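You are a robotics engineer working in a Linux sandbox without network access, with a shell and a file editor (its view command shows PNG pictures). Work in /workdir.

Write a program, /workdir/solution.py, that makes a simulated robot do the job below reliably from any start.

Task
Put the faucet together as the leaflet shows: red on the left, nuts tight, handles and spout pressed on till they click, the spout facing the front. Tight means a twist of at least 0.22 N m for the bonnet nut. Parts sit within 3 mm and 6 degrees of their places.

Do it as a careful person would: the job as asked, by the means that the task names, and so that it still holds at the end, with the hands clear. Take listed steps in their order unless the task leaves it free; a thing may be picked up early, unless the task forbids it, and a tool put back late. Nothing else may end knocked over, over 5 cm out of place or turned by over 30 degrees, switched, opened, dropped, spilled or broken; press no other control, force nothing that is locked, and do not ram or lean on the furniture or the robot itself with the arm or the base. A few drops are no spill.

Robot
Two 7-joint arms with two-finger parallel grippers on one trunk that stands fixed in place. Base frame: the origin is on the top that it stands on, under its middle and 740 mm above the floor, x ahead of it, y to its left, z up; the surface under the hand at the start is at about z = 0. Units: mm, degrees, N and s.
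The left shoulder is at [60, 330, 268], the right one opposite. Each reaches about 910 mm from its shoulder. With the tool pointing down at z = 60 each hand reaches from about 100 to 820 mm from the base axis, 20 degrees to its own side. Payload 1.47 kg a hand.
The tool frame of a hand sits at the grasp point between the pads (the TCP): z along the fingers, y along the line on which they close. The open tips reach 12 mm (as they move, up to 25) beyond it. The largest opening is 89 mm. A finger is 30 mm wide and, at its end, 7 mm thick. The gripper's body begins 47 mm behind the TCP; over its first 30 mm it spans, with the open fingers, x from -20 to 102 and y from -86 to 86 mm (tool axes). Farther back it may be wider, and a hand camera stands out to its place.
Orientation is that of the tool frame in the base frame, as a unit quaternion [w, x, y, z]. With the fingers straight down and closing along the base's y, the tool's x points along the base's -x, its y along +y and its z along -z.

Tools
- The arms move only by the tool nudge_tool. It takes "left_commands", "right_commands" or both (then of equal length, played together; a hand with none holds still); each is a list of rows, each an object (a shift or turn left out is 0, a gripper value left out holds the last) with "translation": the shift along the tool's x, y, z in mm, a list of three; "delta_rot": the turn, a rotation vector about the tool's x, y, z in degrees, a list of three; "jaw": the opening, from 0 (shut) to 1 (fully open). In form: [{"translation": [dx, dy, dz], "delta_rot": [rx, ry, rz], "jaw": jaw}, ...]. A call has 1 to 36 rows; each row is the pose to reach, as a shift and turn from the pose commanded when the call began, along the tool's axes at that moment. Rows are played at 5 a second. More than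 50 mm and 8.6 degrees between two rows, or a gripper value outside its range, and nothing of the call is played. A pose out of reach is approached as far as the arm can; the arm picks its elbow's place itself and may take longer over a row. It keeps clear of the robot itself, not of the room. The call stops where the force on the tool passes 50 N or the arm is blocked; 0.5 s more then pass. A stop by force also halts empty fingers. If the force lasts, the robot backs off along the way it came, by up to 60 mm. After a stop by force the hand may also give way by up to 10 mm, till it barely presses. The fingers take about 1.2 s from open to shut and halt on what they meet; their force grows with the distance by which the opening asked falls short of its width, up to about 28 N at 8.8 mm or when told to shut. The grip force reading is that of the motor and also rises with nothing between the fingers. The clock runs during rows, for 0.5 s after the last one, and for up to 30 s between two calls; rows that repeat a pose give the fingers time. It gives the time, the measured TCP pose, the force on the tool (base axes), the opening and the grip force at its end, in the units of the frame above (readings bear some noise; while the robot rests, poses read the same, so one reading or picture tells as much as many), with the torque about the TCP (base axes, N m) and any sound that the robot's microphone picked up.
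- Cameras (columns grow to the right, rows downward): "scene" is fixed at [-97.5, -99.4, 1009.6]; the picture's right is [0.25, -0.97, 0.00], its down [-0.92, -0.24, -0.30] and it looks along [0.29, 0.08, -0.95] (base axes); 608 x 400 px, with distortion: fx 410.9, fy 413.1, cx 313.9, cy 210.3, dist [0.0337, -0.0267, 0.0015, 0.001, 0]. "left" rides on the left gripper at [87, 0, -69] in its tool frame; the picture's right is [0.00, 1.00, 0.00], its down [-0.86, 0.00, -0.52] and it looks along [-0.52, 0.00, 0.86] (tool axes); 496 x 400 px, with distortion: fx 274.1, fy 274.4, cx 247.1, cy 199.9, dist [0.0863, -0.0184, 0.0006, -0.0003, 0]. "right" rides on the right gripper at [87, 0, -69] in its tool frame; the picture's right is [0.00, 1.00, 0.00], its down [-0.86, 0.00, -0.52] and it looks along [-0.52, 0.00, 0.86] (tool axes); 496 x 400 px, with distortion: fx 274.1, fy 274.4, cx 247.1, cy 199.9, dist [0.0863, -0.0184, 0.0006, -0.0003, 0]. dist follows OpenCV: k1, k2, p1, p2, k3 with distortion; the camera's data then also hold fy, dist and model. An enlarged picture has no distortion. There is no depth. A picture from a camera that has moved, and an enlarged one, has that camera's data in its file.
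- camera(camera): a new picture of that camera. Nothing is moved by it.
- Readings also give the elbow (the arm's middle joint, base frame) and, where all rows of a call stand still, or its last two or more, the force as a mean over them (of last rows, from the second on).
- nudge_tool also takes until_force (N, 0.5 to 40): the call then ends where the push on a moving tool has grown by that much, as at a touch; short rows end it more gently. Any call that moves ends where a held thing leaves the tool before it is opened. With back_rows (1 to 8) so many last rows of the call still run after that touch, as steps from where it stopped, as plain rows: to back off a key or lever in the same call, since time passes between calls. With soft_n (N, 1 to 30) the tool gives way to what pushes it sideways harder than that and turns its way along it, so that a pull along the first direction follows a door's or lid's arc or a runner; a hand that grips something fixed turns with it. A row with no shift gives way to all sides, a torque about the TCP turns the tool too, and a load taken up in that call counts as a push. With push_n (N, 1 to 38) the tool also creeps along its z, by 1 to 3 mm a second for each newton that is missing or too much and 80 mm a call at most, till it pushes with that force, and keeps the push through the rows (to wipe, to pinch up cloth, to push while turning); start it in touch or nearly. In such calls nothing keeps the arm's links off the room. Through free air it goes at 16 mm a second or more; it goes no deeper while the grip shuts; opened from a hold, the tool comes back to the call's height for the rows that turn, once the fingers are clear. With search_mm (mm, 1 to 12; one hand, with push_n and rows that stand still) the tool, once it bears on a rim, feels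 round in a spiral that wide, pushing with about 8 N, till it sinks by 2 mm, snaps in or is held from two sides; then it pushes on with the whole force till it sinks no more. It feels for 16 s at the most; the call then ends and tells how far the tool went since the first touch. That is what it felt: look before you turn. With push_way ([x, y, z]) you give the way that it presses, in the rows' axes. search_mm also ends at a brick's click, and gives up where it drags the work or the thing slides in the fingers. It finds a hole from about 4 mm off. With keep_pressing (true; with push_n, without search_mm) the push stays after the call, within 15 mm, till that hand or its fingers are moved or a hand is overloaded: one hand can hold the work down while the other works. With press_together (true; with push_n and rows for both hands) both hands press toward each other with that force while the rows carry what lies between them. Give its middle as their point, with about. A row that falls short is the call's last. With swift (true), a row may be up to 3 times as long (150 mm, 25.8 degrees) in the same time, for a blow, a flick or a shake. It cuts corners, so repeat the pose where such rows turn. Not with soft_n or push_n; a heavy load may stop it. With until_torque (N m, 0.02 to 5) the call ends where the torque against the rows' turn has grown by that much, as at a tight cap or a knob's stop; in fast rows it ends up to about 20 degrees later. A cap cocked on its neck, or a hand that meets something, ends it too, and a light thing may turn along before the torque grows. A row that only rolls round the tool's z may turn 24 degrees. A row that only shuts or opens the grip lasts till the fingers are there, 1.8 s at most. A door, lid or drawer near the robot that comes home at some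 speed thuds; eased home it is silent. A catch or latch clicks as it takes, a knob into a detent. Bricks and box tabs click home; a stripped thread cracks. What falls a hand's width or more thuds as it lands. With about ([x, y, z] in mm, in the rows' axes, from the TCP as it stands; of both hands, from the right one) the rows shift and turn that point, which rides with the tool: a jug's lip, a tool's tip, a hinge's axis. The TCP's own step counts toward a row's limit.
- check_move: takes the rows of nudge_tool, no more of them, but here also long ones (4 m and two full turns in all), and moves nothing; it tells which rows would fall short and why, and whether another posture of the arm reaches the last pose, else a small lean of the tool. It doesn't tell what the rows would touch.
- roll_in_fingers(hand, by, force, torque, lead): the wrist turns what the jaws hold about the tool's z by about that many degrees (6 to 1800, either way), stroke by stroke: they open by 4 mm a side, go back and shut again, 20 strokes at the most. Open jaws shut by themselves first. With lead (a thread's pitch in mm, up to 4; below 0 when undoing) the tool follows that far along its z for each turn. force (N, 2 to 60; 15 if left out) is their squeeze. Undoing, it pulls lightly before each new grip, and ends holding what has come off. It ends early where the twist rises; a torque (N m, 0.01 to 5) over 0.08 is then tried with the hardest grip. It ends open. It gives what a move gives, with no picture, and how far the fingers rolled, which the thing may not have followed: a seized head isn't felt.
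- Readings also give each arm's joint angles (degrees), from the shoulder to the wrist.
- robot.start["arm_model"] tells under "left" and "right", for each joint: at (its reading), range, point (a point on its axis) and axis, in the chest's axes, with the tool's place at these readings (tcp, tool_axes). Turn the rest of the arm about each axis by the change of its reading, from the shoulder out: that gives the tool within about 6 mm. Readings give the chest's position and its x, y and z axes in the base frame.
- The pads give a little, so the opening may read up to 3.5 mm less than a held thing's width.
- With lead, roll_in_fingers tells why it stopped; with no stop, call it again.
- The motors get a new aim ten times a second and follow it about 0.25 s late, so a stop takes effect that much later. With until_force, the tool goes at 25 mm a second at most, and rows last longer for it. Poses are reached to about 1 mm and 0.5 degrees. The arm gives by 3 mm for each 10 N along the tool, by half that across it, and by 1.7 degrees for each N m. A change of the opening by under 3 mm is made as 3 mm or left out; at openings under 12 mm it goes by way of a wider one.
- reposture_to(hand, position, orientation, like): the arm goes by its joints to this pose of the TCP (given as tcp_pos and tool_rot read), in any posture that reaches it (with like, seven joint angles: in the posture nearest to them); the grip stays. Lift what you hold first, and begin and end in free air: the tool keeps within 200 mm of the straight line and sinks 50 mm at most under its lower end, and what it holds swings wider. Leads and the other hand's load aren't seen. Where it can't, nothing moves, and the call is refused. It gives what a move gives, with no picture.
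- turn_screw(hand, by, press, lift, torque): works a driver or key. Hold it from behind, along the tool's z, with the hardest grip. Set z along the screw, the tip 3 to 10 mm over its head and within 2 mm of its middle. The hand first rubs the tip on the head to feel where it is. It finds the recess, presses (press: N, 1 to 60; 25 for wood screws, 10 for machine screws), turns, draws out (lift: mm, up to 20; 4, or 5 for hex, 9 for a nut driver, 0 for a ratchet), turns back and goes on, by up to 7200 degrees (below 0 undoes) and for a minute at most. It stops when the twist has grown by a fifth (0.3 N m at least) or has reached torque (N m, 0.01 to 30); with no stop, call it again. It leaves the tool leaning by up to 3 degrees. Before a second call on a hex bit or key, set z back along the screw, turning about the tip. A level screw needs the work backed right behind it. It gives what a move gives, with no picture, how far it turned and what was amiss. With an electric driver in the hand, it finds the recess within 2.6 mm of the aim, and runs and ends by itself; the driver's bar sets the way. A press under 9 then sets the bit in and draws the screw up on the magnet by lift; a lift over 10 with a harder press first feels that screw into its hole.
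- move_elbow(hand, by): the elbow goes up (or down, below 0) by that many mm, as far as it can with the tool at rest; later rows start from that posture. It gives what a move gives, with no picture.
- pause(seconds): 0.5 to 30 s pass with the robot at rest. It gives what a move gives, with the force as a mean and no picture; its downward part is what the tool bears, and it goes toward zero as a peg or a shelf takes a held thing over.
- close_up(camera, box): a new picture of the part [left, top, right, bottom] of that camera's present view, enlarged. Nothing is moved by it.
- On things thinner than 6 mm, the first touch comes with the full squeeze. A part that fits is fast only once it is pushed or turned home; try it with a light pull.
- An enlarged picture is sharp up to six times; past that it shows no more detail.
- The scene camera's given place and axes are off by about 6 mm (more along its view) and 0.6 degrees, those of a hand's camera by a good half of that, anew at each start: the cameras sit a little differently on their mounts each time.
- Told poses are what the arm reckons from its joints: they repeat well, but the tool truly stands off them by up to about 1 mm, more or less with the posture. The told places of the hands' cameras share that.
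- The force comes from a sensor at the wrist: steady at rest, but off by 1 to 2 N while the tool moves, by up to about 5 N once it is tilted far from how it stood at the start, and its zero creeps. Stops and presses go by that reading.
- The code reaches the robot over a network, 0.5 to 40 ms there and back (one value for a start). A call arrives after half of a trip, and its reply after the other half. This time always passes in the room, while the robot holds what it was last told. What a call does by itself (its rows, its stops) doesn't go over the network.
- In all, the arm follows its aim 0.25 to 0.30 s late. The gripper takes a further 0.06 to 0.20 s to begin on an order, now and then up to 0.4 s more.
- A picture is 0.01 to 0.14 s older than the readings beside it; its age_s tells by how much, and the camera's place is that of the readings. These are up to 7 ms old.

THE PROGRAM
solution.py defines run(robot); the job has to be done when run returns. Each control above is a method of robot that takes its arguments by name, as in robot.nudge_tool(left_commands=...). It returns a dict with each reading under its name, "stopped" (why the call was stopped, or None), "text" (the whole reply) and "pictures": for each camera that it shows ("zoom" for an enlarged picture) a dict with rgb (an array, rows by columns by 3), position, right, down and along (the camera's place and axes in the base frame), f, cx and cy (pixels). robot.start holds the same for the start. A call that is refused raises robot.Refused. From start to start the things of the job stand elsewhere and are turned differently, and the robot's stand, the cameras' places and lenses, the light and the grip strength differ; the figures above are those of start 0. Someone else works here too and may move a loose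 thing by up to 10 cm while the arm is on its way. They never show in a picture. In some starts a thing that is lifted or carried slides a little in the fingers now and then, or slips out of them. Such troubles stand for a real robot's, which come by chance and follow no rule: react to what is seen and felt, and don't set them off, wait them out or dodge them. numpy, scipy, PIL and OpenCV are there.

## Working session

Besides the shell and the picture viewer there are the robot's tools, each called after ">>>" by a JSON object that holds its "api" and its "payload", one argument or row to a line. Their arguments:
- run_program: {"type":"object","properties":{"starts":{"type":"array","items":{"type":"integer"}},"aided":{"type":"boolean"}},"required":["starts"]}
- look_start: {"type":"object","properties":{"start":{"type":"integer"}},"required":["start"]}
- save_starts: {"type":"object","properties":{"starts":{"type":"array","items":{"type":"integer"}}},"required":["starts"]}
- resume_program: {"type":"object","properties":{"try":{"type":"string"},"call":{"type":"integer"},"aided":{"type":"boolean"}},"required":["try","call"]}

Start 0 reads:
t: 0.0
left_tcp_pos: [448.0, 115.7, 287.5]
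left_tool_rot: [0.0, 0.0, 1.0, 0.0]
left_force: [0.0, 0.0, 0.0]
left_ft_torque: [0.0, 0.0, 0.0]
left_opening: 88.8
left_gripper_force: 0.1
left_joint angles: [33.0, -6.8, -3.9, 114.5, -0.5, 72.3, -150.7]
left_elbow: [77.1, 323.1, 565.2]
right_tcp_pos: [424.9, -251.9, 320.2]
right_tool_rot: [0.0, 0.0, 1.0, 0.0]
right_force: [0.0, 0.0, 0.0]
right_ft_torque: [0.0, 0.0, 0.0]
right_opening: 88.8
right_gripper_force: 0.1
right_joint angles: [89.9, -46.0, -53.4, 119.7, -35.3, 91.6, -134.3]
right_elbow: [102.0, -519.0, 494.1]
chest position: [-0.3, 0.0, 268.1]
chest axes: [[1.0, 0.0, 0.0], [0.0, 1.0, 0.0], [0.0, 0.0, 1.0]]
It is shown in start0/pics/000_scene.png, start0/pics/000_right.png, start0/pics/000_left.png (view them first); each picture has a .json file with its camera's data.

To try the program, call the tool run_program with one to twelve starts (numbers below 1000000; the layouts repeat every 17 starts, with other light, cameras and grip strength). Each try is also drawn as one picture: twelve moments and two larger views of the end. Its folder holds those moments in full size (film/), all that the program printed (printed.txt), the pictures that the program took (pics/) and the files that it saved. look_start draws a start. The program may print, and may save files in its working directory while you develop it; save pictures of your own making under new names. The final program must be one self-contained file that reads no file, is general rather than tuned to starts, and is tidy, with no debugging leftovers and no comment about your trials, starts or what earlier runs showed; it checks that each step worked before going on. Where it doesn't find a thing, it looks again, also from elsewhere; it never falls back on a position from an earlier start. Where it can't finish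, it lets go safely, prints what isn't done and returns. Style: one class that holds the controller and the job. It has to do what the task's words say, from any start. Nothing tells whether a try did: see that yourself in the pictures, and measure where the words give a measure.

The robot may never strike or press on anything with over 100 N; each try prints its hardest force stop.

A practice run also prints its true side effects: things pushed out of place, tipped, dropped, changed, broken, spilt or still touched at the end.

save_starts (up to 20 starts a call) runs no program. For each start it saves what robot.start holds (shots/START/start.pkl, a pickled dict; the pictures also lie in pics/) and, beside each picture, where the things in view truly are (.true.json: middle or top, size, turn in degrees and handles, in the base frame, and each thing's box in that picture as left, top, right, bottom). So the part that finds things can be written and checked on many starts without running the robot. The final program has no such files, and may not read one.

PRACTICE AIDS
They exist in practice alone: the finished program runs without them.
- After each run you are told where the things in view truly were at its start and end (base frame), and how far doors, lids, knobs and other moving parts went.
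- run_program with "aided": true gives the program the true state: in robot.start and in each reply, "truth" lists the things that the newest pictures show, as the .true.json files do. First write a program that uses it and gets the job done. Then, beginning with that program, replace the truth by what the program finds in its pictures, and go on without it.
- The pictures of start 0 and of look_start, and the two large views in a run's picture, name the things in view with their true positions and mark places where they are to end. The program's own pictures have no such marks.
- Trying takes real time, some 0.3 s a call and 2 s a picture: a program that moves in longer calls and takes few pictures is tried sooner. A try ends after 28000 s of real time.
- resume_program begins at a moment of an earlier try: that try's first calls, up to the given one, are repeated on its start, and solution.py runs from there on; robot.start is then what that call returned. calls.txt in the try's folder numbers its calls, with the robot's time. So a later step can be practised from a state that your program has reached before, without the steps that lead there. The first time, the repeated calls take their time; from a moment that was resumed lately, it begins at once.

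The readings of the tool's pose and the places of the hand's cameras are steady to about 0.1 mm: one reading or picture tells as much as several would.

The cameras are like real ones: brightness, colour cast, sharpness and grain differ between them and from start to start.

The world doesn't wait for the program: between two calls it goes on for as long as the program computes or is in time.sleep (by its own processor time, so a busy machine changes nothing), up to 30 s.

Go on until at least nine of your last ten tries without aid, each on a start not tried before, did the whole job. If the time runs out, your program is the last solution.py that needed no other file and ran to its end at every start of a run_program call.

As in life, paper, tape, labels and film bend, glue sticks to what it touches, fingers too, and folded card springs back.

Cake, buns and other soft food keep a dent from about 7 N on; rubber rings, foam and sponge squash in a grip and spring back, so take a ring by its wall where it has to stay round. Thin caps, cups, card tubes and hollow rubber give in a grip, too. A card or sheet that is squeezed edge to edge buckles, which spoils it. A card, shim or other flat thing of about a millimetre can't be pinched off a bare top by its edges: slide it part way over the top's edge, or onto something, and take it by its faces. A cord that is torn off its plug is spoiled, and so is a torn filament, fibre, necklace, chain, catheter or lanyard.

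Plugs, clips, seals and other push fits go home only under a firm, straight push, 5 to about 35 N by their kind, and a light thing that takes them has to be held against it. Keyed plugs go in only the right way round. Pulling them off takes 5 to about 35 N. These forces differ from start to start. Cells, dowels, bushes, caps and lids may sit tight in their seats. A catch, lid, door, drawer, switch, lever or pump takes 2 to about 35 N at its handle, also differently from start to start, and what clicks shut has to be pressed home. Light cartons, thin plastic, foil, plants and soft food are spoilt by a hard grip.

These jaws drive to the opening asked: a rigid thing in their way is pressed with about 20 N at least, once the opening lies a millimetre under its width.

```bash
cd /workdir && ls -laR . | head -50 && cat start0/pics/*.json
```

```text
.:
total 16
drwxr-xr-x  4 agent agent 4096 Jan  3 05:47 .
drwxr-xr-x 22 root  root  4096 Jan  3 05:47 ..
drwxr-xr-x  2 agent agent 4096 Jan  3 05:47 pics
drwxr-xr-x  3 agent agent 4096 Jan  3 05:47 start0

./pics:
total 8
drwxr-xr-x 2 agent agent 4096 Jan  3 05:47 .
drwxr-xr-x 4 agent agent 4096 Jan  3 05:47 ..

./start0:
total 12
drwxr-xr-x 3 agent agent 4096 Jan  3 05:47 .
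drwxr-xr-x 4 agent agent 4096 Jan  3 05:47 ..
drwxr-xr-x 2 agent agent 4096 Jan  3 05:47 pics

./start0/pics:
total 872
drwxr-xr-x 2 agent agent   4096 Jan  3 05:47 .
drwxr-xr-x 3 agent agent   4096 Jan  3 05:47 ..
-rw-r--r-- 1 agent agent    268 Jan  1  1970 000_left.json
-rw-r--r-- 1 agent agent 295213 Jan  1  1970 000_left.png
-rw-r--r-- 1 agent agent    273 Jan  1  1970 000_right.json
-rw-r--r-- 1 agent agent 245495 Jan  1  1970 000_right.png
-rw-r--r-- 1 agent agent    271 Jan  1  1970 000_scene.json
-rw-r--r-- 1 agent agent 326858 Jan  1  1970 000_scene.png
{"position": [361.6, 116.3, 355.2], "right": [0.0012, 1.0, 0.0003], "down": [0.8566, -0.0011, 0.516], "along": [0.516, -0.0004, -0.8566], "f": 274.1, "cx": 247.1, "cy": 199.9, "fy": 274.4, "dist": [0.0863, -0.0184, 0.0006, -0.0003, 0], "model": "radial", "age_s": 0.1}{"position": [339.3, -251.0, 388.6], "right": [0.0021, 1.0, 0.0006], "down": [0.8563, -0.0021, 0.5165], "along": [0.5165, -0.0005, -0.8563], "f": 274.1, "cx": 247.1, "cy": 199.9, "fy": 274.4, "dist": [0.0863, -0.0184, 0.0006, -0.0003, 0], "model": "radial", "age_s": 0.128}{"position": [-97.5, -99.4, 1009.6], "right": [0.2546, -0.967, 0.0], "down": [-0.9219, -0.2427, -0.3019], "along": [0.292, 0.0769, -0.9533], "f": 410.9, "cx": 313.9, "cy": 210.3, "fy": 413.1, "dist": [0.0337, -0.0267, 0.0015, 0.001, 0], "model": "radial", "age_s": 0.104}
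```

View /workdir/start0/pics/000_scene.png

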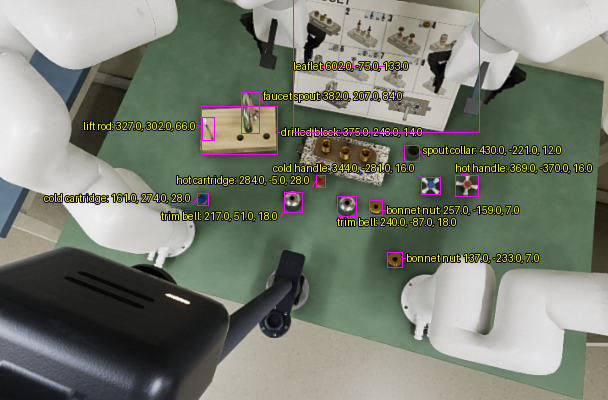

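View /workdir/start0/pics/000_right.png

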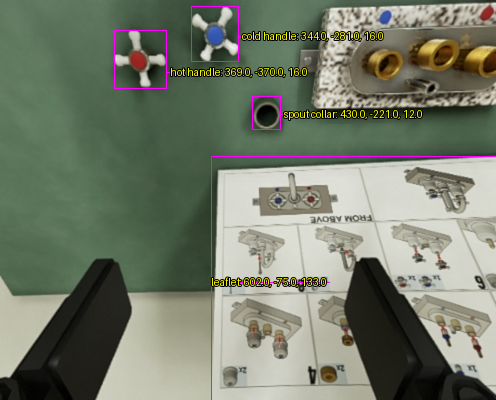

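View /workdir/start0/pics/000_left.png

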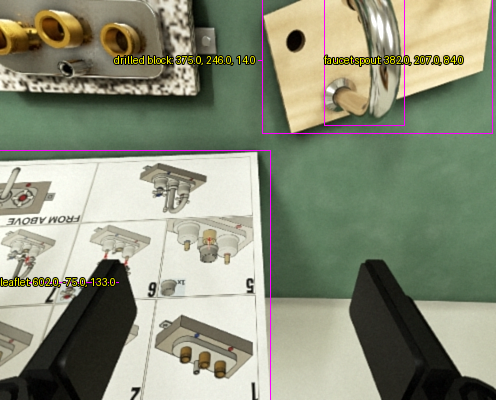

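>>> {"api": "save_starts", "payload": {
  "starts": [0,1,2,3,4,5,6,7,8,9,10,11,12,13,14,15,16]
}}

```text
shots/0: start.pkl, pics/000_scene.true.json, pics/000_right.true.json, pics/000_left.true.json
shots/1: start.pkl, pics/000_scene.true.json, pics/000_right.true.json, pics/000_left.true.json
shots/2: start.pkl, pics/000_scene.true.json, pics/000_right.true.json, pics/000_left.true.json
shots/3: start.pkl, pics/000_scene.true.json, pics/000_right.true.json, pics/000_left.true.json
shots/4: start.pkl, pics/000_scene.true.json, pics/000_right.true.json, pics/000_left.true.json
shots/5: start.pkl, pics/000_scene.true.json, pics/000_right.true.json, pics/000_left.true.json
shots/6: start.pkl, pics/000_scene.true.json, pics/000_right.true.json, pics/000_left.true.json
shots/7: start.pkl, pics/000_scene.true.json, pics/000_right.true.json, pics/000_left.true.json
shots/8: start.pkl, pics/000_scene.true.json, pics/000_right.true.json, pics/000_left.true.json
shots/9: start.pkl, pics/000_scene.true.json, pics/000_right.true.json, pics/000_left.true.json
shots/10: start.pkl, pics/000_scene.true.json, pics/000_right.true.json, pics/000_left.true.json
shots/11: start.pkl, pics/000_scene.true.json, pics/000_right.true.json, pics/000_left.true.json
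shots/12: start.pkl, pics/000_scene.true.json, pics/000_right.true.json, pics/000_left.true.json
shots/13: start.pkl, pics/000_scene.true.json, pics/000_right.true.json, pics/000_left.true.json
shots/14: start.pkl, pics/000_scene.true.json, pics/000_right.true.json, pics/000_left.true.json
shots/15: start.pkl, pics/000_scene.true.json, pics/000_right.true.json, pics/000_left.true.json
shots/16: start.pkl, pics/000_scene.true.json, pics/000_right.true.json, pics/000_left.true.json
```

```bash
cd /workdir && nproc && free -g && python3 -c "import numpy, scipy, cv2, PIL,sys; print(sys.version, numpy.__version__, scipy.__version__, cv2.__version__, PIL.__version__)"; pip list 2>/dev/null | head -50
```

```text
2
               total        used        free      shared  buff/cache   available
Mem:               3           0           3           0           0           3
Swap:              0           0           0
3.13.15 (main, Aug  5 2026, 12:25:43) [GCC 15.3.0] 2.3.5 1.16.1 4.12.0 12.3.0
```

```bash
cd /workdir && cat shots/0/pics/000_scene.true.json; echo; python3 -c "
import pickle
d=pickle.load(open('shots/0/start.pkl','rb'))
for k,v in d.items():
    if k=='pictures':
        for c,p in v.items(): print(c,{a:(b if a!='rgb' else b.shape) for a,b in p.items()})
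    else: print(k,v)
"; ls shots/0/pics
```

```text
{"time_s": 0.0, "things": [{"name": "hot cartridge", "centre": [284.0, -5.0, 28.0], "size": [24.0, 24.0, 57.0], "yaw": 160.0, "tilt": 0, "foot_top_z": [0.0, 57.0], "box": [316, 175, 325, 187]}, {"name": "trim bell", "centre": [217.0, 51.0, 18.0], "size": [48.0, 48.0, 36.0], "yaw": -128.0, "tilt": 0, "foot_top_z": [0.0, 37.0], "box": [284, 192, 302, 212]}, {"name": "cold cartridge", "centre": [161.0, 274.0, 28.0], "size": [24.0, 24.0, 57.0], "yaw": 174.0, "tilt": 0, "foot_top_z": [0.0, 57.0], "box": [197, 193, 208, 205]}, {"name": "trim bell", "centre": [240.0, -87.0, 18.0], "size": [48.0, 48.0, 36.0], "yaw": -48.0, "tilt": 0, "foot_top_z": [0.0, 37.0], "box": [337, 196, 356, 216]}, {"name": "spout collar", "centre": [430.0, -221.0, 12.0], "size": [39.0, 39.0, 24.0], "yaw": -44.0, "tilt": 0, "foot_top_z": [0.0, 24.0], "box": [404, 145, 419, 161]}, {"name": "lift rod", "centre": [327.0, 302.0, 66.0], "size": [14.0, 14.0, 119.0], "yaw": -72.0, "tilt": 3, "foot_top_z": [6.0, 125.0], "box": [202, 117, 214, 140]}, {"name": "bonnet nut", "centre": [257.0, -159.0, 7.0], "size": [34.0, 34.0, 14.0], "yaw": -119.0, "tilt": 0, "foot_top_z": [0.0, 14.0], "box": [369, 200, 382, 215]}, {"name": "hot handle", "centre": [369.0, -370.0, 16.0], "size": [56.0, 56.0, 31.0], "yaw": -88.0, "tilt": 0, "foot_top_z": [0.0, 31.0], "box": [455, 175, 478, 196]}, {"name": "bonnet nut", "centre": [137.0, -233.0, 7.0], "size": [34.0, 34.0, 14.0], "yaw": -98.0, "tilt": 0, "foot_top_z": [0.0, 14.0], "box": [387, 252, 402, 267]}, {"name": "cold handle", "centre": [344.0, -281.0, 16.0], "size": [56.0, 56.0, 31.0], "yaw": -123.0, "tilt": 0, "foot_top_z": [0.0, 31.0], "box": [421, 177, 440, 194]}, {"name": "faucet spout", "centre": [382.0, 207.0, 84.0], "size":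 [34.0, 113.0, 158.0], "yaw": -72.0, "tilt": 1, "foot_top_z": [4.0, 164.0], "box": [241, 92, 259, 133]}, {"name": "drilled block", "centre": [375.0, 246.0, 14.0], "size": [200.0, 120.0, 28.0], "yaw": -72.0, "tilt": 0, "foot_top_z": [0.0, 28.0], "box": [201, 106, 277, 154]}, {"name": "leaflet", "centre": [602.0, -75.0, 133.0], "size": [420.0, 193.0, 265.0], "yaw": -87.0, "tilt": 0, "foot_top_z": [0.0, 265.0], "box": [293, -1, 479, 132]}]}
stopped None
text t: 0.0
left_tcp_pos: [448.0, 115.7, 287.5]
left_tool_rot: [0.0, 0.0, 1.0, 0.0]
left_force: [0.0, 0.0, 0.0]
left_ft_torque: [0.0, 0.0, 0.0]
left_opening: 88.8
left_gripper_force: 0.1
left_joint angles: [33.0, -6.8, -3.9, 114.5, -0.5, 72.3, -150.7]
left_elbow: [77.1, 323.1, 565.2]
right_tcp_pos: [424.9, -251.9, 320.2]
right_tool_rot: [0.0, 0.0, 1.0, 0.0]
right_force: [0.0, 0.0, 0.0]
right_ft_torque: [0.0, 0.0, 0.0]
right_opening: 88.8
right_gripper_force: 0.1
right_joint angles: [89.9, -46.0, -53.4, 119.7, -35.3, 91.6, -134.3]
right_elbow: [102.0, -519.0, 494.1]
chest position: [-0.3, 0.0, 268.1]
chest axes: [[1.0, 0.0, 0.0], [0.0, 1.0, 0.0], [0.0, 0.0, 1.0]]
t 0.0
left_tcp_pos [448.0, 115.7, 287.5]
left_tool_rot [0.0, 0.0, 1.0, 0.0]
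left_force [0.0, 0.0, 0.0]
left_ft_torque [0.0, 0.0, 0.0]
left_opening 88.8
left_gripper_force 0.1
left_joint angles [33.0, -6.8, -3.9, 114.5, -0.5, 72.3, -150.7]
left_elbow [77.1, 323.1, 565.2]
right_tcp_pos [424.9, -251.9, 320.2]
right_tool_rot [0.0, 0.0, 1.0, 0.0]
right_force [0.0, 0.0, 0.0]
right_ft_torque [0.0, 0.0, 0.0]
right_opening 88.8
right_gripper_force 0.1
right_joint angles [89.9, -46.0, -53.4, 119.7, -35.3, 91.6, -134.3]
right_elbow [102.0, -519.0, 494.1]
chest position [-0.3, 0.0, 268.1]
chest axes [[1.0, 0.0, 0.0], [0.0, 1.0, 0.0], [0.0, 0.0, 1.0]]
scene {'position': array([ -97.5,  -99.4, 1009.6]), 'right': array([ 0.2546, -0.967 ,  0.    ]), 'down': array([-0.9219, -0.2427, -0.3019]), 'along': array([ 0.292 ,  0.0769, -0.9533]), 'f': 410.9, 'cx': 313.9, 'cy': 210.3, 'fy': 413.1, 'dist': array([ 0.0337, -0.0267,  0.0015,  0.001 ,  0.    ]), 'model': 'radial', 'age_s': 0.104, 'rgb': (400, 608, 3)}
right {'position': array([ 339.3, -251. ,  388.6]), 'right': array([2.1e-03, 1.0e+00, 6.0e-04]), 'down': array([ 0.8563, -0.0021,  0.5165]), 'along': array([ 5.165e-01, -5.000e-04, -8.563e-01]), 'f': 274.1, 'cx': 247.1, 'cy': 199.9, 'fy': 274.4, 'dist': array([ 0.0863, -0.0184,  0.0006, -0.0003,  0.    ]), 'model': 'radial', 'age_s': 0.128, 'rgb': (400, 496, 3)}
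left {'position': array([361.6, 116.3, 355.2]), 'right': array([1.2e-03, 1.0e+00, 3.0e-04]), 'down': array([ 0.8566, -0.0011,  0.516 ]), 'along': array([ 5.160e-01, -4.000e-04, -8.566e-01]), 'f': 274.1, 'cx': 247.1, 'cy': 199.9, 'fy': 274.4, 'dist': array([ 0.0863, -0.0184,  0.0006, -0.0003,  0.    ]), 'model': 'radial', 'age_s': 0.1, 'rgb': (400, 496, 3)}
arm_model {'left': {'at': [33.01, -6.77, -3.89, 114.53, -0.48, 72.26, -150.69], 'range': [[-175.0, 175.0], [-116.0, 118.0], [-175.0, 175.0], [-3.0, 181.0], [-175.0, 175.0], [-95.0, 178.0], [-175.0, 175.0]], 'point': [[60.0, 330.0, 0.0], [60.0, 330.0, 0.0], [31.0, 348.8, 291.0], [76.6, 323.5, 297.2], [382.0, 152.9, 266.4], [382.0, 152.9, 266.4], [448.2, 115.7, 169.4]], 'axis': [[0.0, 0.0, -1.0], [0.5448, 0.8386, 0.0], [0.0989, -0.0642, -0.993], [0.4871, 0.8733, -0.008], [-0.8305, 0.466, 0.3052], [0.4893, 0.8721, 0.0], [0.0005, -0.0003, 1.0]], 'slides': [False, False, False, False, False, False, False], 'tcp': [448.1, 115.7, 19.6], 'tool_axes': [[-1.0, -0.0003, 0.0005], [-0.0003, 1.0, 0.0003], [-0.0005, 0.0003, -1.0]]}, 'right': {'at': [89.93, -45.99, -53.39, 119.72, -35.25, 91.58, -134.27], 'range': [[-175.0, 175.0], [-116.0, 118.0], [-175.0, 175.0], [-3.0, 181.0], [-175.0, 175.0], [-95.0, 178.0], [-175.0, 175.0]], 'point': [[60.0, -330.0, 0.0], [60.0, -330.0, 0.0], [59.7, -540.7, 203.6], [101.9, -519.0, 226.1], [371.8, -306.5, 299.0], [371.8, -306.5, 299.0], [424.9, -252.0, 202.0]], 'axis': [[0.0, 0.0, 1.0], [-1.0, 0.0012, 0.0], [-0.0009, -0.7193, 0.6947], [-0.5957, 0.5584, 0.5774], [0.698, 0.7155, 0.0281], [-0.7158, 0.6983, 0.0005], [0.0001, 0.0008, -1.0]], 'slides': [False, False, False, False, False, False, False], 'tcp': [424.9, -251.9, 52.2], 'tool_axes': [[-1.0, 0.0004, -0.0001], [0.0004, 1.0, 0.0008], [0.0001, 0.0008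, -1.0]]}}
000_left.json
000_left.png
000_left.true.json
000_right.json
000_right.png
000_right.true.json
000_scene.json
000_scene.png
000_scene.true.json
```

```bash
cd /workdir && mkdir -p v && python3 -c "
from PIL import Image
for g in range(3):
    W=Image.new('RGB',(608*3,400*2))
    for i in range(6):
        s=g*6+i
        if s<17: W.paste(Image.open(f'shots/{s}/pics/000_scene.png'),((i%3)*608,(i//3)*400))
    W.save(f'v/scenes{g}.png')
"
```

```text
(no output)
```

View /workdir/v/scenes0.png

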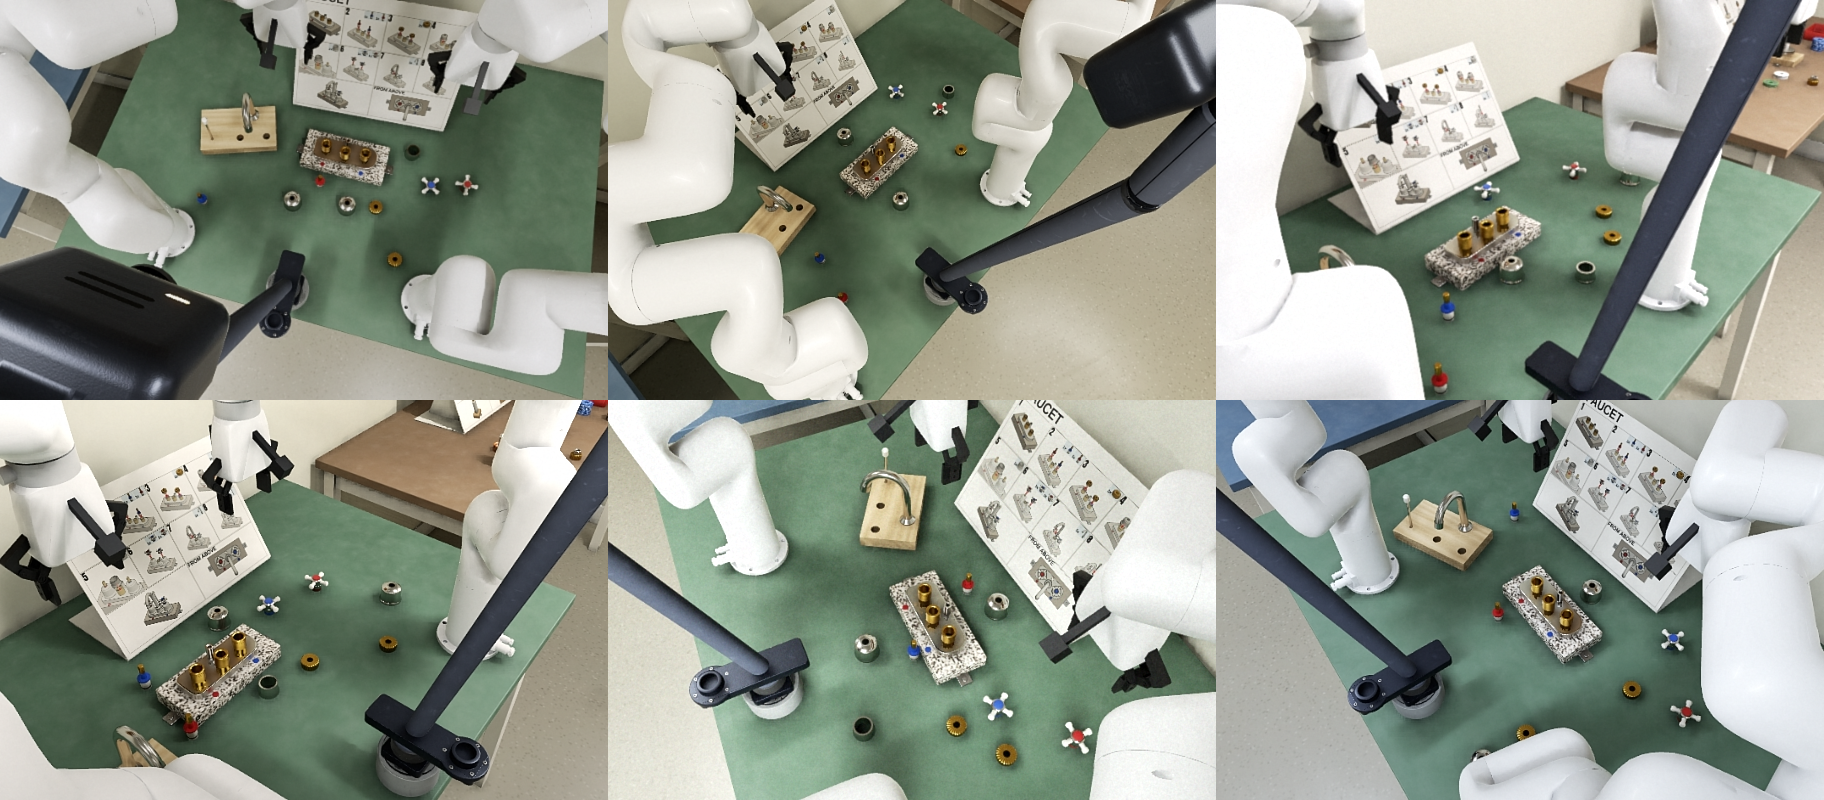

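View /workdir/v/scenes1.png

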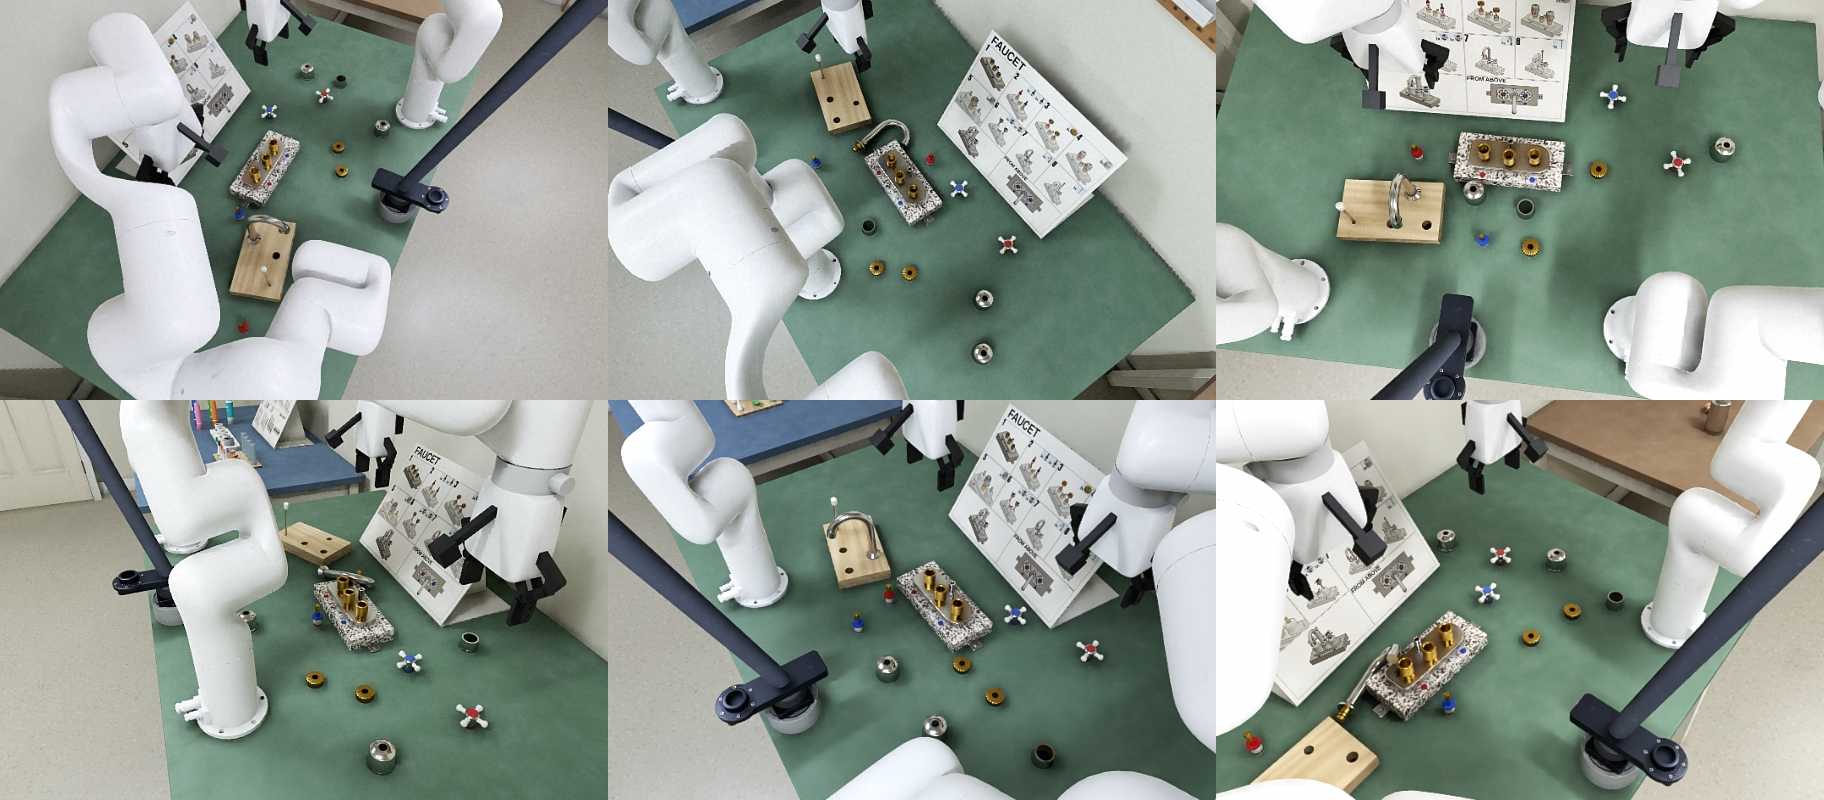

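View /workdir/v/scenes2.png

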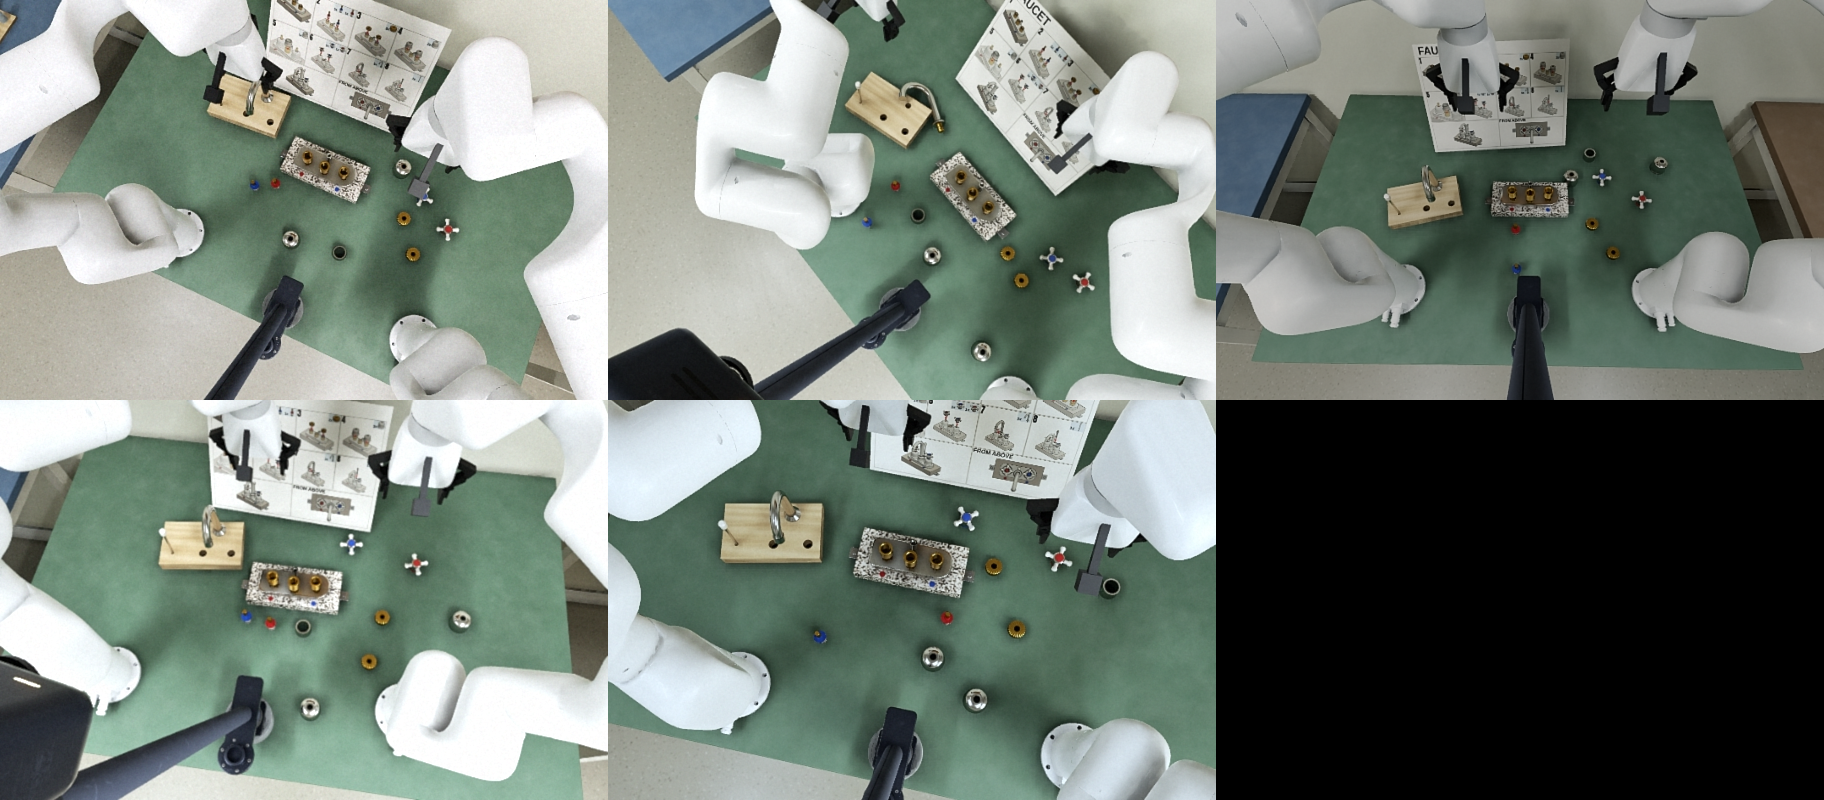

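```bash
cd /workdir && python3 -c "
import json,pickle
for s in range(17):
    d=pickle.load(open(f'shots/{s}/start.pkl','rb'))
    print('START',s,d['left_tcp_pos'],d['right_tcp_pos'],d['chest position'],d['pictures']['scene']['position'],d['pictures']['scene']['f'],d['pictures']['left']['f'], d['pictures']['left']['rgb'].shape, d['pictures']['scene']['rgb'].shape)
    T={}
    for c in ['scene','left','right']:
        for t in json.load(open(f'shots/{s}/pics/000_{c}.true.json'))['things']:
            T[(t['name'],tuple(t['centre']))]=t
    for k in sorted(T):
        t=T[k]; print('   ',t['name'],t['centre'],t['size'],t['yaw'],t['tilt'],t['foot_top_z'])
" > v/truth.txt; head -60 v/truth.txt; grep START v/truth.txt; grep -v START v/truth.txt | sed 's/\[[^]]*\]//; s/\].*/]/' | sort | uniq -c
```

```text
START 0 [448.0, 115.7, 287.5] [424.9, -251.9, 320.2] [-0.3, 0.0, 268.1] [ -97.5  -99.4 1009.6] 410.9 274.1 (400, 496, 3) (400, 608, 3)
    bonnet nut [137.0, -233.0, 7.0] [34.0, 34.0, 14.0] -98.0 0 [0.0, 14.0]
    bonnet nut [257.0, -159.0, 7.0] [34.0, 34.0, 14.0] -119.0 0 [0.0, 14.0]
    cold cartridge [161.0, 274.0, 28.0] [24.0, 24.0, 57.0] 174.0 0 [0.0, 57.0]
    cold handle [344.0, -281.0, 16.0] [56.0, 56.0, 31.0] -123.0 0 [0.0, 31.0]
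    drilled block [375.0, 246.0, 14.0] [200.0, 120.0, 28.0] -72.0 0 [0.0, 28.0]
    faucet spout [382.0, 207.0, 84.0] [34.0, 113.0, 158.0] -72.0 1 [4.0, 164.0]
    hot cartridge [284.0, -5.0, 28.0] [24.0, 24.0, 57.0] 160.0 0 [0.0, 57.0]
    hot handle [369.0, -370.0, 16.0] [56.0, 56.0, 31.0] -88.0 0 [0.0, 31.0]
    leaflet [602.0, -75.0, 133.0] [420.0, 193.0, 265.0] -87.0 0 [0.0, 265.0]
    lift rod [327.0, 302.0, 66.0] [14.0, 14.0, 119.0] -72.0 3 [6.0, 125.0]
    spout collar [430.0, -221.0, 12.0] [39.0, 39.0, 24.0] -44.0 0 [0.0, 24.0]
    trim bell [217.0, 51.0, 18.0] [48.0, 48.0, 36.0] -128.0 0 [0.0, 37.0]
    trim bell [240.0, -87.0, 18.0] [48.0, 48.0, 36.0] -48.0 0 [0.0, 37.0]
START 1 [462.0, 28.2, 372.5] [220.0, -697.3, 299.3] [-0.0, 0.2, 267.8] [-120.   223.9  988.4] 394.8 274.1 (400, 496, 3) (400, 608, 3)
    bonnet nut [220.0, -435.0, 7.0] [34.0, 34.0, 14.0] 49.0 0 [0.0, 14.0]
    bonnet nut [223.0, -342.0, 7.0] [34.0, 34.0, 14.0] -115.0 0 [0.0, 14.0]
    cold cartridge [278.0, 162.0, 28.0] [24.0, 24.0, 57.0] -174.0 0 [0.0, 57.0]
    cold handle [508.0, -365.0, 16.0] [56.0, 56.0, 31.0] -85.0 0 [0.0, 31.0]
    drilled block [438.0, 182.0, 14.0] [200.0, 120.0, 28.0] -79.0 0 [0.0, 28.0]
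    faucet spout [440.0, 142.0, 84.0] [34.0, 113.0, 158.0] -79.0 1 [4.0, 164.0]
    hot cartridge [161.0, 191.0, 28.0] [24.0, 24.0, 57.0] -126.0 0 [0.0, 57.0]
    hot handle [362.0, -407.0, 16.0] [56.0, 56.0, 31.0] -89.0 0 [0.0, 31.0]
    leaflet [671.0, -138.0, 133.0] [420.0, 193.0, 265.0] -90.0 0 [0.0, 265.0]
    lift rod [398.0, 244.0, 66.0] [14.0, 14.0, 119.0] -79.0 3 [6.0, 125.0]
    spout collar [391.0, -484.0, 12.0] [39.0, 39.0, 24.0] -23.0 0 [0.0, 24.0]
    trim bell [238.0, -99.0, 18.0] [48.0, 48.0, 36.0] -57.0 0 [0.0, 37.0]
    trim bell [508.0, -142.0, 18.0] [48.0, 48.0, 36.0] 11.0 0 [0.0, 37.0]
START 2 [462.3, -28.9, 267.5] [68.1, -730.5, 338.8] [0.1, 0.1, 268.1] [-254.1  395.8  679.5] 551.7 274.1 (400, 496, 3) (400, 608, 3)
    bonnet nut [199.0, -388.0, 7.0] [34.0, 34.0, 14.0] 56.0 0 [0.0, 14.0]
    bonnet nut [264.0, -453.0, 7.0] [34.0, 34.0, 14.0] -106.0 0 [0.0, 14.0]
    cold cartridge [289.0, -29.0, 28.0] [24.0, 24.0, 57.0] -43.0 0 [0.0, 57.0]
    cold handle [498.0, -336.0, 16.0] [56.0, 56.0, 31.0] -58.0 0 [0.0, 31.0]
    drilled block [406.0, 123.0, 14.0] [200.0, 120.0, 28.0] -86.0 0 [0.0, 28.0]
    faucet spout [403.0, 83.0, 84.0] [34.0, 113.0, 158.0] -86.0 1 [4.0, 164.0]
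    hot cartridge [190.0, 76.0, 28.0] [24.0, 24.0, 57.0] -168.0 0 [0.0, 57.0]
    hot handle [404.0, -534.0, 16.0] [56.0, 56.0, 31.0] -63.0 0 [0.0, 31.0]
    leaflet [660.0, -306.0, 133.0] [420.0, 193.0, 265.0] -92.0 0 [0.0, 265.0]
    lift rod [373.0, 189.0, 66.0] [14.0, 14.0, 119.0] -86.0 3 [6.0, 125.0]
    spout collar [176.0, -264.0, 12.0] [39.0, 39.0, 24.0] -78.0 0 [0.0, 24.0]
    trim bell [280.0, -178.0, 18.0] [48.0, 48.0, 36.0] 10.0 0 [0.0, 37.0]
    trim bell [295.0, -607.0, 18.0] [48.0, 48.0, 36.0] 12.0 0 [0.0, 37.0]
START 3 [408.6, 217.2, 322.4] [446.2, -123.9, 277.1] [0.1, -0.1, 267.9] [-202.9  483.4  782.5] 551.7 274.1 (400, 496, 3) (400, 608, 3)
    bonnet nut [173.0, -210.0, 7.0] [34.0, 34.0, 14.0] -139.0 0 [0.0, 14.0]
    bonnet nut [262.0, -77.0, 7.0] [34.0, 34.0, 14.0] -103.0 0 [0.0, 14.0]
    cold cartridge [462.0, 152.0, 28.0] [24.0, 24.0, 57.0] 138.0 0 [0.0, 57.0]
    cold handle [424.0, -140.0, 16.0] [56.0, 56.0, 31.0] -101.0 0 [0.0, 31.0]
    drilled block [282.0, 325.0, 14.0] [200.0, 120.0, 28.0] -88.0 0 [0.0, 28.0]
    faucet spout [278.0, 285.0, 84.0] [34.0, 113.0, 158.0] -88.0 1 [4.0, 164.0]
    hot cartridge [314.0, 172.0, 28.0] [24.0, 24.0, 57.0] -32.0 0 [0.0, 57.0]
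    hot handle [395.0, -263.0, 16.0] [56.0, 56.0, 31.0] -79.0 0 [0.0, 31.0]
    leaflet [642.0, -74.0, 133.0] [420.0, 193.0, 265.0] -88.0 0 [0.0, 265.0]
    spout collar [280.0, 20.0, 12.0] [39.0, 39.0, 24.0] 173.0 0 [0.0, 24.0]
    trim bell [249.0, -337.0, 18.0] [48.0, 48.0, 36.0] -105.0 0 [0.0, 37.0]
    trim bell [481.0, -49.0, 18.0] [48.0, 48.0, 36.0] 177.0 0 [0.0, 37.0]
START 4 [372.2, 121.1, 309.0] [421.3, -267.8, 272.1] [0.1, -0.1, 268.1] [  62.5 -465.2  876.2] 518.5 274.1 (400, 496, 3) (400, 608, 3)
    bonnet nut [265.0, -195.0, 7.0] [34.0, 34.0, 14.0] -68.0 0 [0.0, 14.0]
    bonnet nut [317.0, -275.0, 7.0] [34.0, 34.0, 14.0] -77.0 0 [0.0, 14.0]
    cold cartridge [256.0, -39.0, 28.0] [24.0, 24.0, 57.0] 172.0 0 [0.0, 57.0]
    cold handle [343.0, -199.0, 16.0] [56.0, 56.0, 31.0] -59.0 0 [0.0, 31.0]
START 0 [448.0, 115.7, 287.5] [424.9, -251.9, 320.2] [-0.3, 0.0, 268.1] [ -97.5  -99.4 1009.6] 410.9 274.1 (400, 496, 3) (400, 608, 3)
START 1 [462.0, 28.2, 372.5] [220.0, -697.3, 299.3] [-0.0, 0.2, 267.8] [-120.   223.9  988.4] 394.8 274.1 (400, 496, 3) (400, 608, 3)
START 2 [462.3, -28.9, 267.5] [68.1, -730.5, 338.8] [0.1, 0.1, 268.1] [-254.1  395.8  679.5] 551.7 274.1 (400, 496, 3) (400, 608, 3)
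START 3 [408.6, 217.2, 322.4] [446.2, -123.9, 277.1] [0.1, -0.1, 267.9] [-202.9  483.4  782.5] 551.7 274.1 (400, 496, 3) (400, 608, 3)
START 4 [372.2, 121.1, 309.0] [421.3, -267.8, 272.1] [0.1, -0.1, 268.1] [  62.5 -465.2  876.2] 518.5 274.1 (400, 496, 3) (400, 608, 3)
START 5 [361.0, 151.3, 320.5] [405.0, -224.0, 312.6] [0.1, -0.1, 268.1] [ -98.5 -496.7  949.4] 529.6 274.1 (400, 496, 3) (400, 608, 3)
START 6 [359.4, 291.4, 356.1] [384.1, -74.8, 325.1] [-0.1, -0.1, 267.9] [-36.4 556.3 951. ] 404.4 274.1 (400, 496, 3) (400, 608, 3)
START 7 [390.7, -31.1, 284.9] [68.0, -730.6, 361.5] [-0.1, 0.1, 268.1] [ 133.2 -659.7 1059.5] 438.5 274.1 (400, 496, 3) (400, 608, 3)
START 8 [376.3, 109.4, 306.9] [408.8, -270.9, 377.0] [0.0, -0.1, 268.0] [ -54.9 -149.8 1026.1] 521.3 274.1 (400, 496, 3) (400, 608, 3)
START 9 [462.2, -23.4, 273.5] [403.0, -505.3, 282.4] [-0.1, 0.1, 268.0] [  21.3 -881.1  619.3] 441.9 274.1 (400, 496, 3) (400, 608, 3)
START 10 [375.4, 111.8, 317.4] [439.7, -240.7, 314.3] [-0.0, -0.0, 268.2] [ -37.6 -497.6  809.8] 484.9 274.1 (400, 496, 3) (400, 608, 3)
START 11 [350.3, 175.8, 370.4] [414.5, -206.9, 275.6] [0.0, -0.1, 267.9] [-141.1  420.   850. ] 551.7 274.1 (400, 496, 3) (400, 608, 3)
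START 12 [394.6, 241.8, 311.9] [367.0, -136.9, 361.9] [-0.1, -0.1, 267.9] [  77.1  -60.1 1018.6] 388.2 274.1 (400, 496, 3) (400, 608, 3)
START 13 [314.2, 438.5, 376.4] [463.0, 2.7, 303.9] [0.1, 0.0, 267.9] [  22.3  -33.3 1100.6] 438.1 274.1 (400, 496, 3) (400, 608, 3)
START 14 [375.5, 111.1, 330.5] [342.8, -189.6, 369.9] [-0.1, -0.1, 268.0] [-9.460e+01  4.000e-01  7.825e+02] 296.9 274.1 (400, 496, 3) (400, 608, 3)
START 15 [462.0, 30.6, 278.8] [378.4, -266.3, 350.0] [0.1, 0.0, 267.9] [-117.3 -160.7  986.7] 447.9 274.1 (400, 496, 3) (400, 608, 3)
START 16 [487.9, 126.1, 269.8] [335.7, -201.6, 356.3] [-0.0, -0.1, 267.9] [  13.9  -46.7 1058.4] 533.3 274.1 (400, 496, 3) (400, 608, 3)
     34     bonnet nut  [34.0, 34.0, 14.0]
     17     cold cartridge  [24.0, 24.0, 57.0]
     17     cold handle  [56.0, 56.0, 31.0]
     17     drilled block  [200.0, 120.0, 28.0]
     17     faucet spout  [34.0, 113.0, 158.0]
     17     hot cartridge  [24.0, 24.0, 57.0]
     17     hot handle  [56.0, 56.0, 31.0]
     16     leaflet  [420.0, 193.0, 265.0]
     16     lift rod  [14.0, 14.0, 119.0]
     17     spout collar  [39.0, 39.0, 24.0]
     34     trim bell  [48.0, 48.0, 36.0]
```

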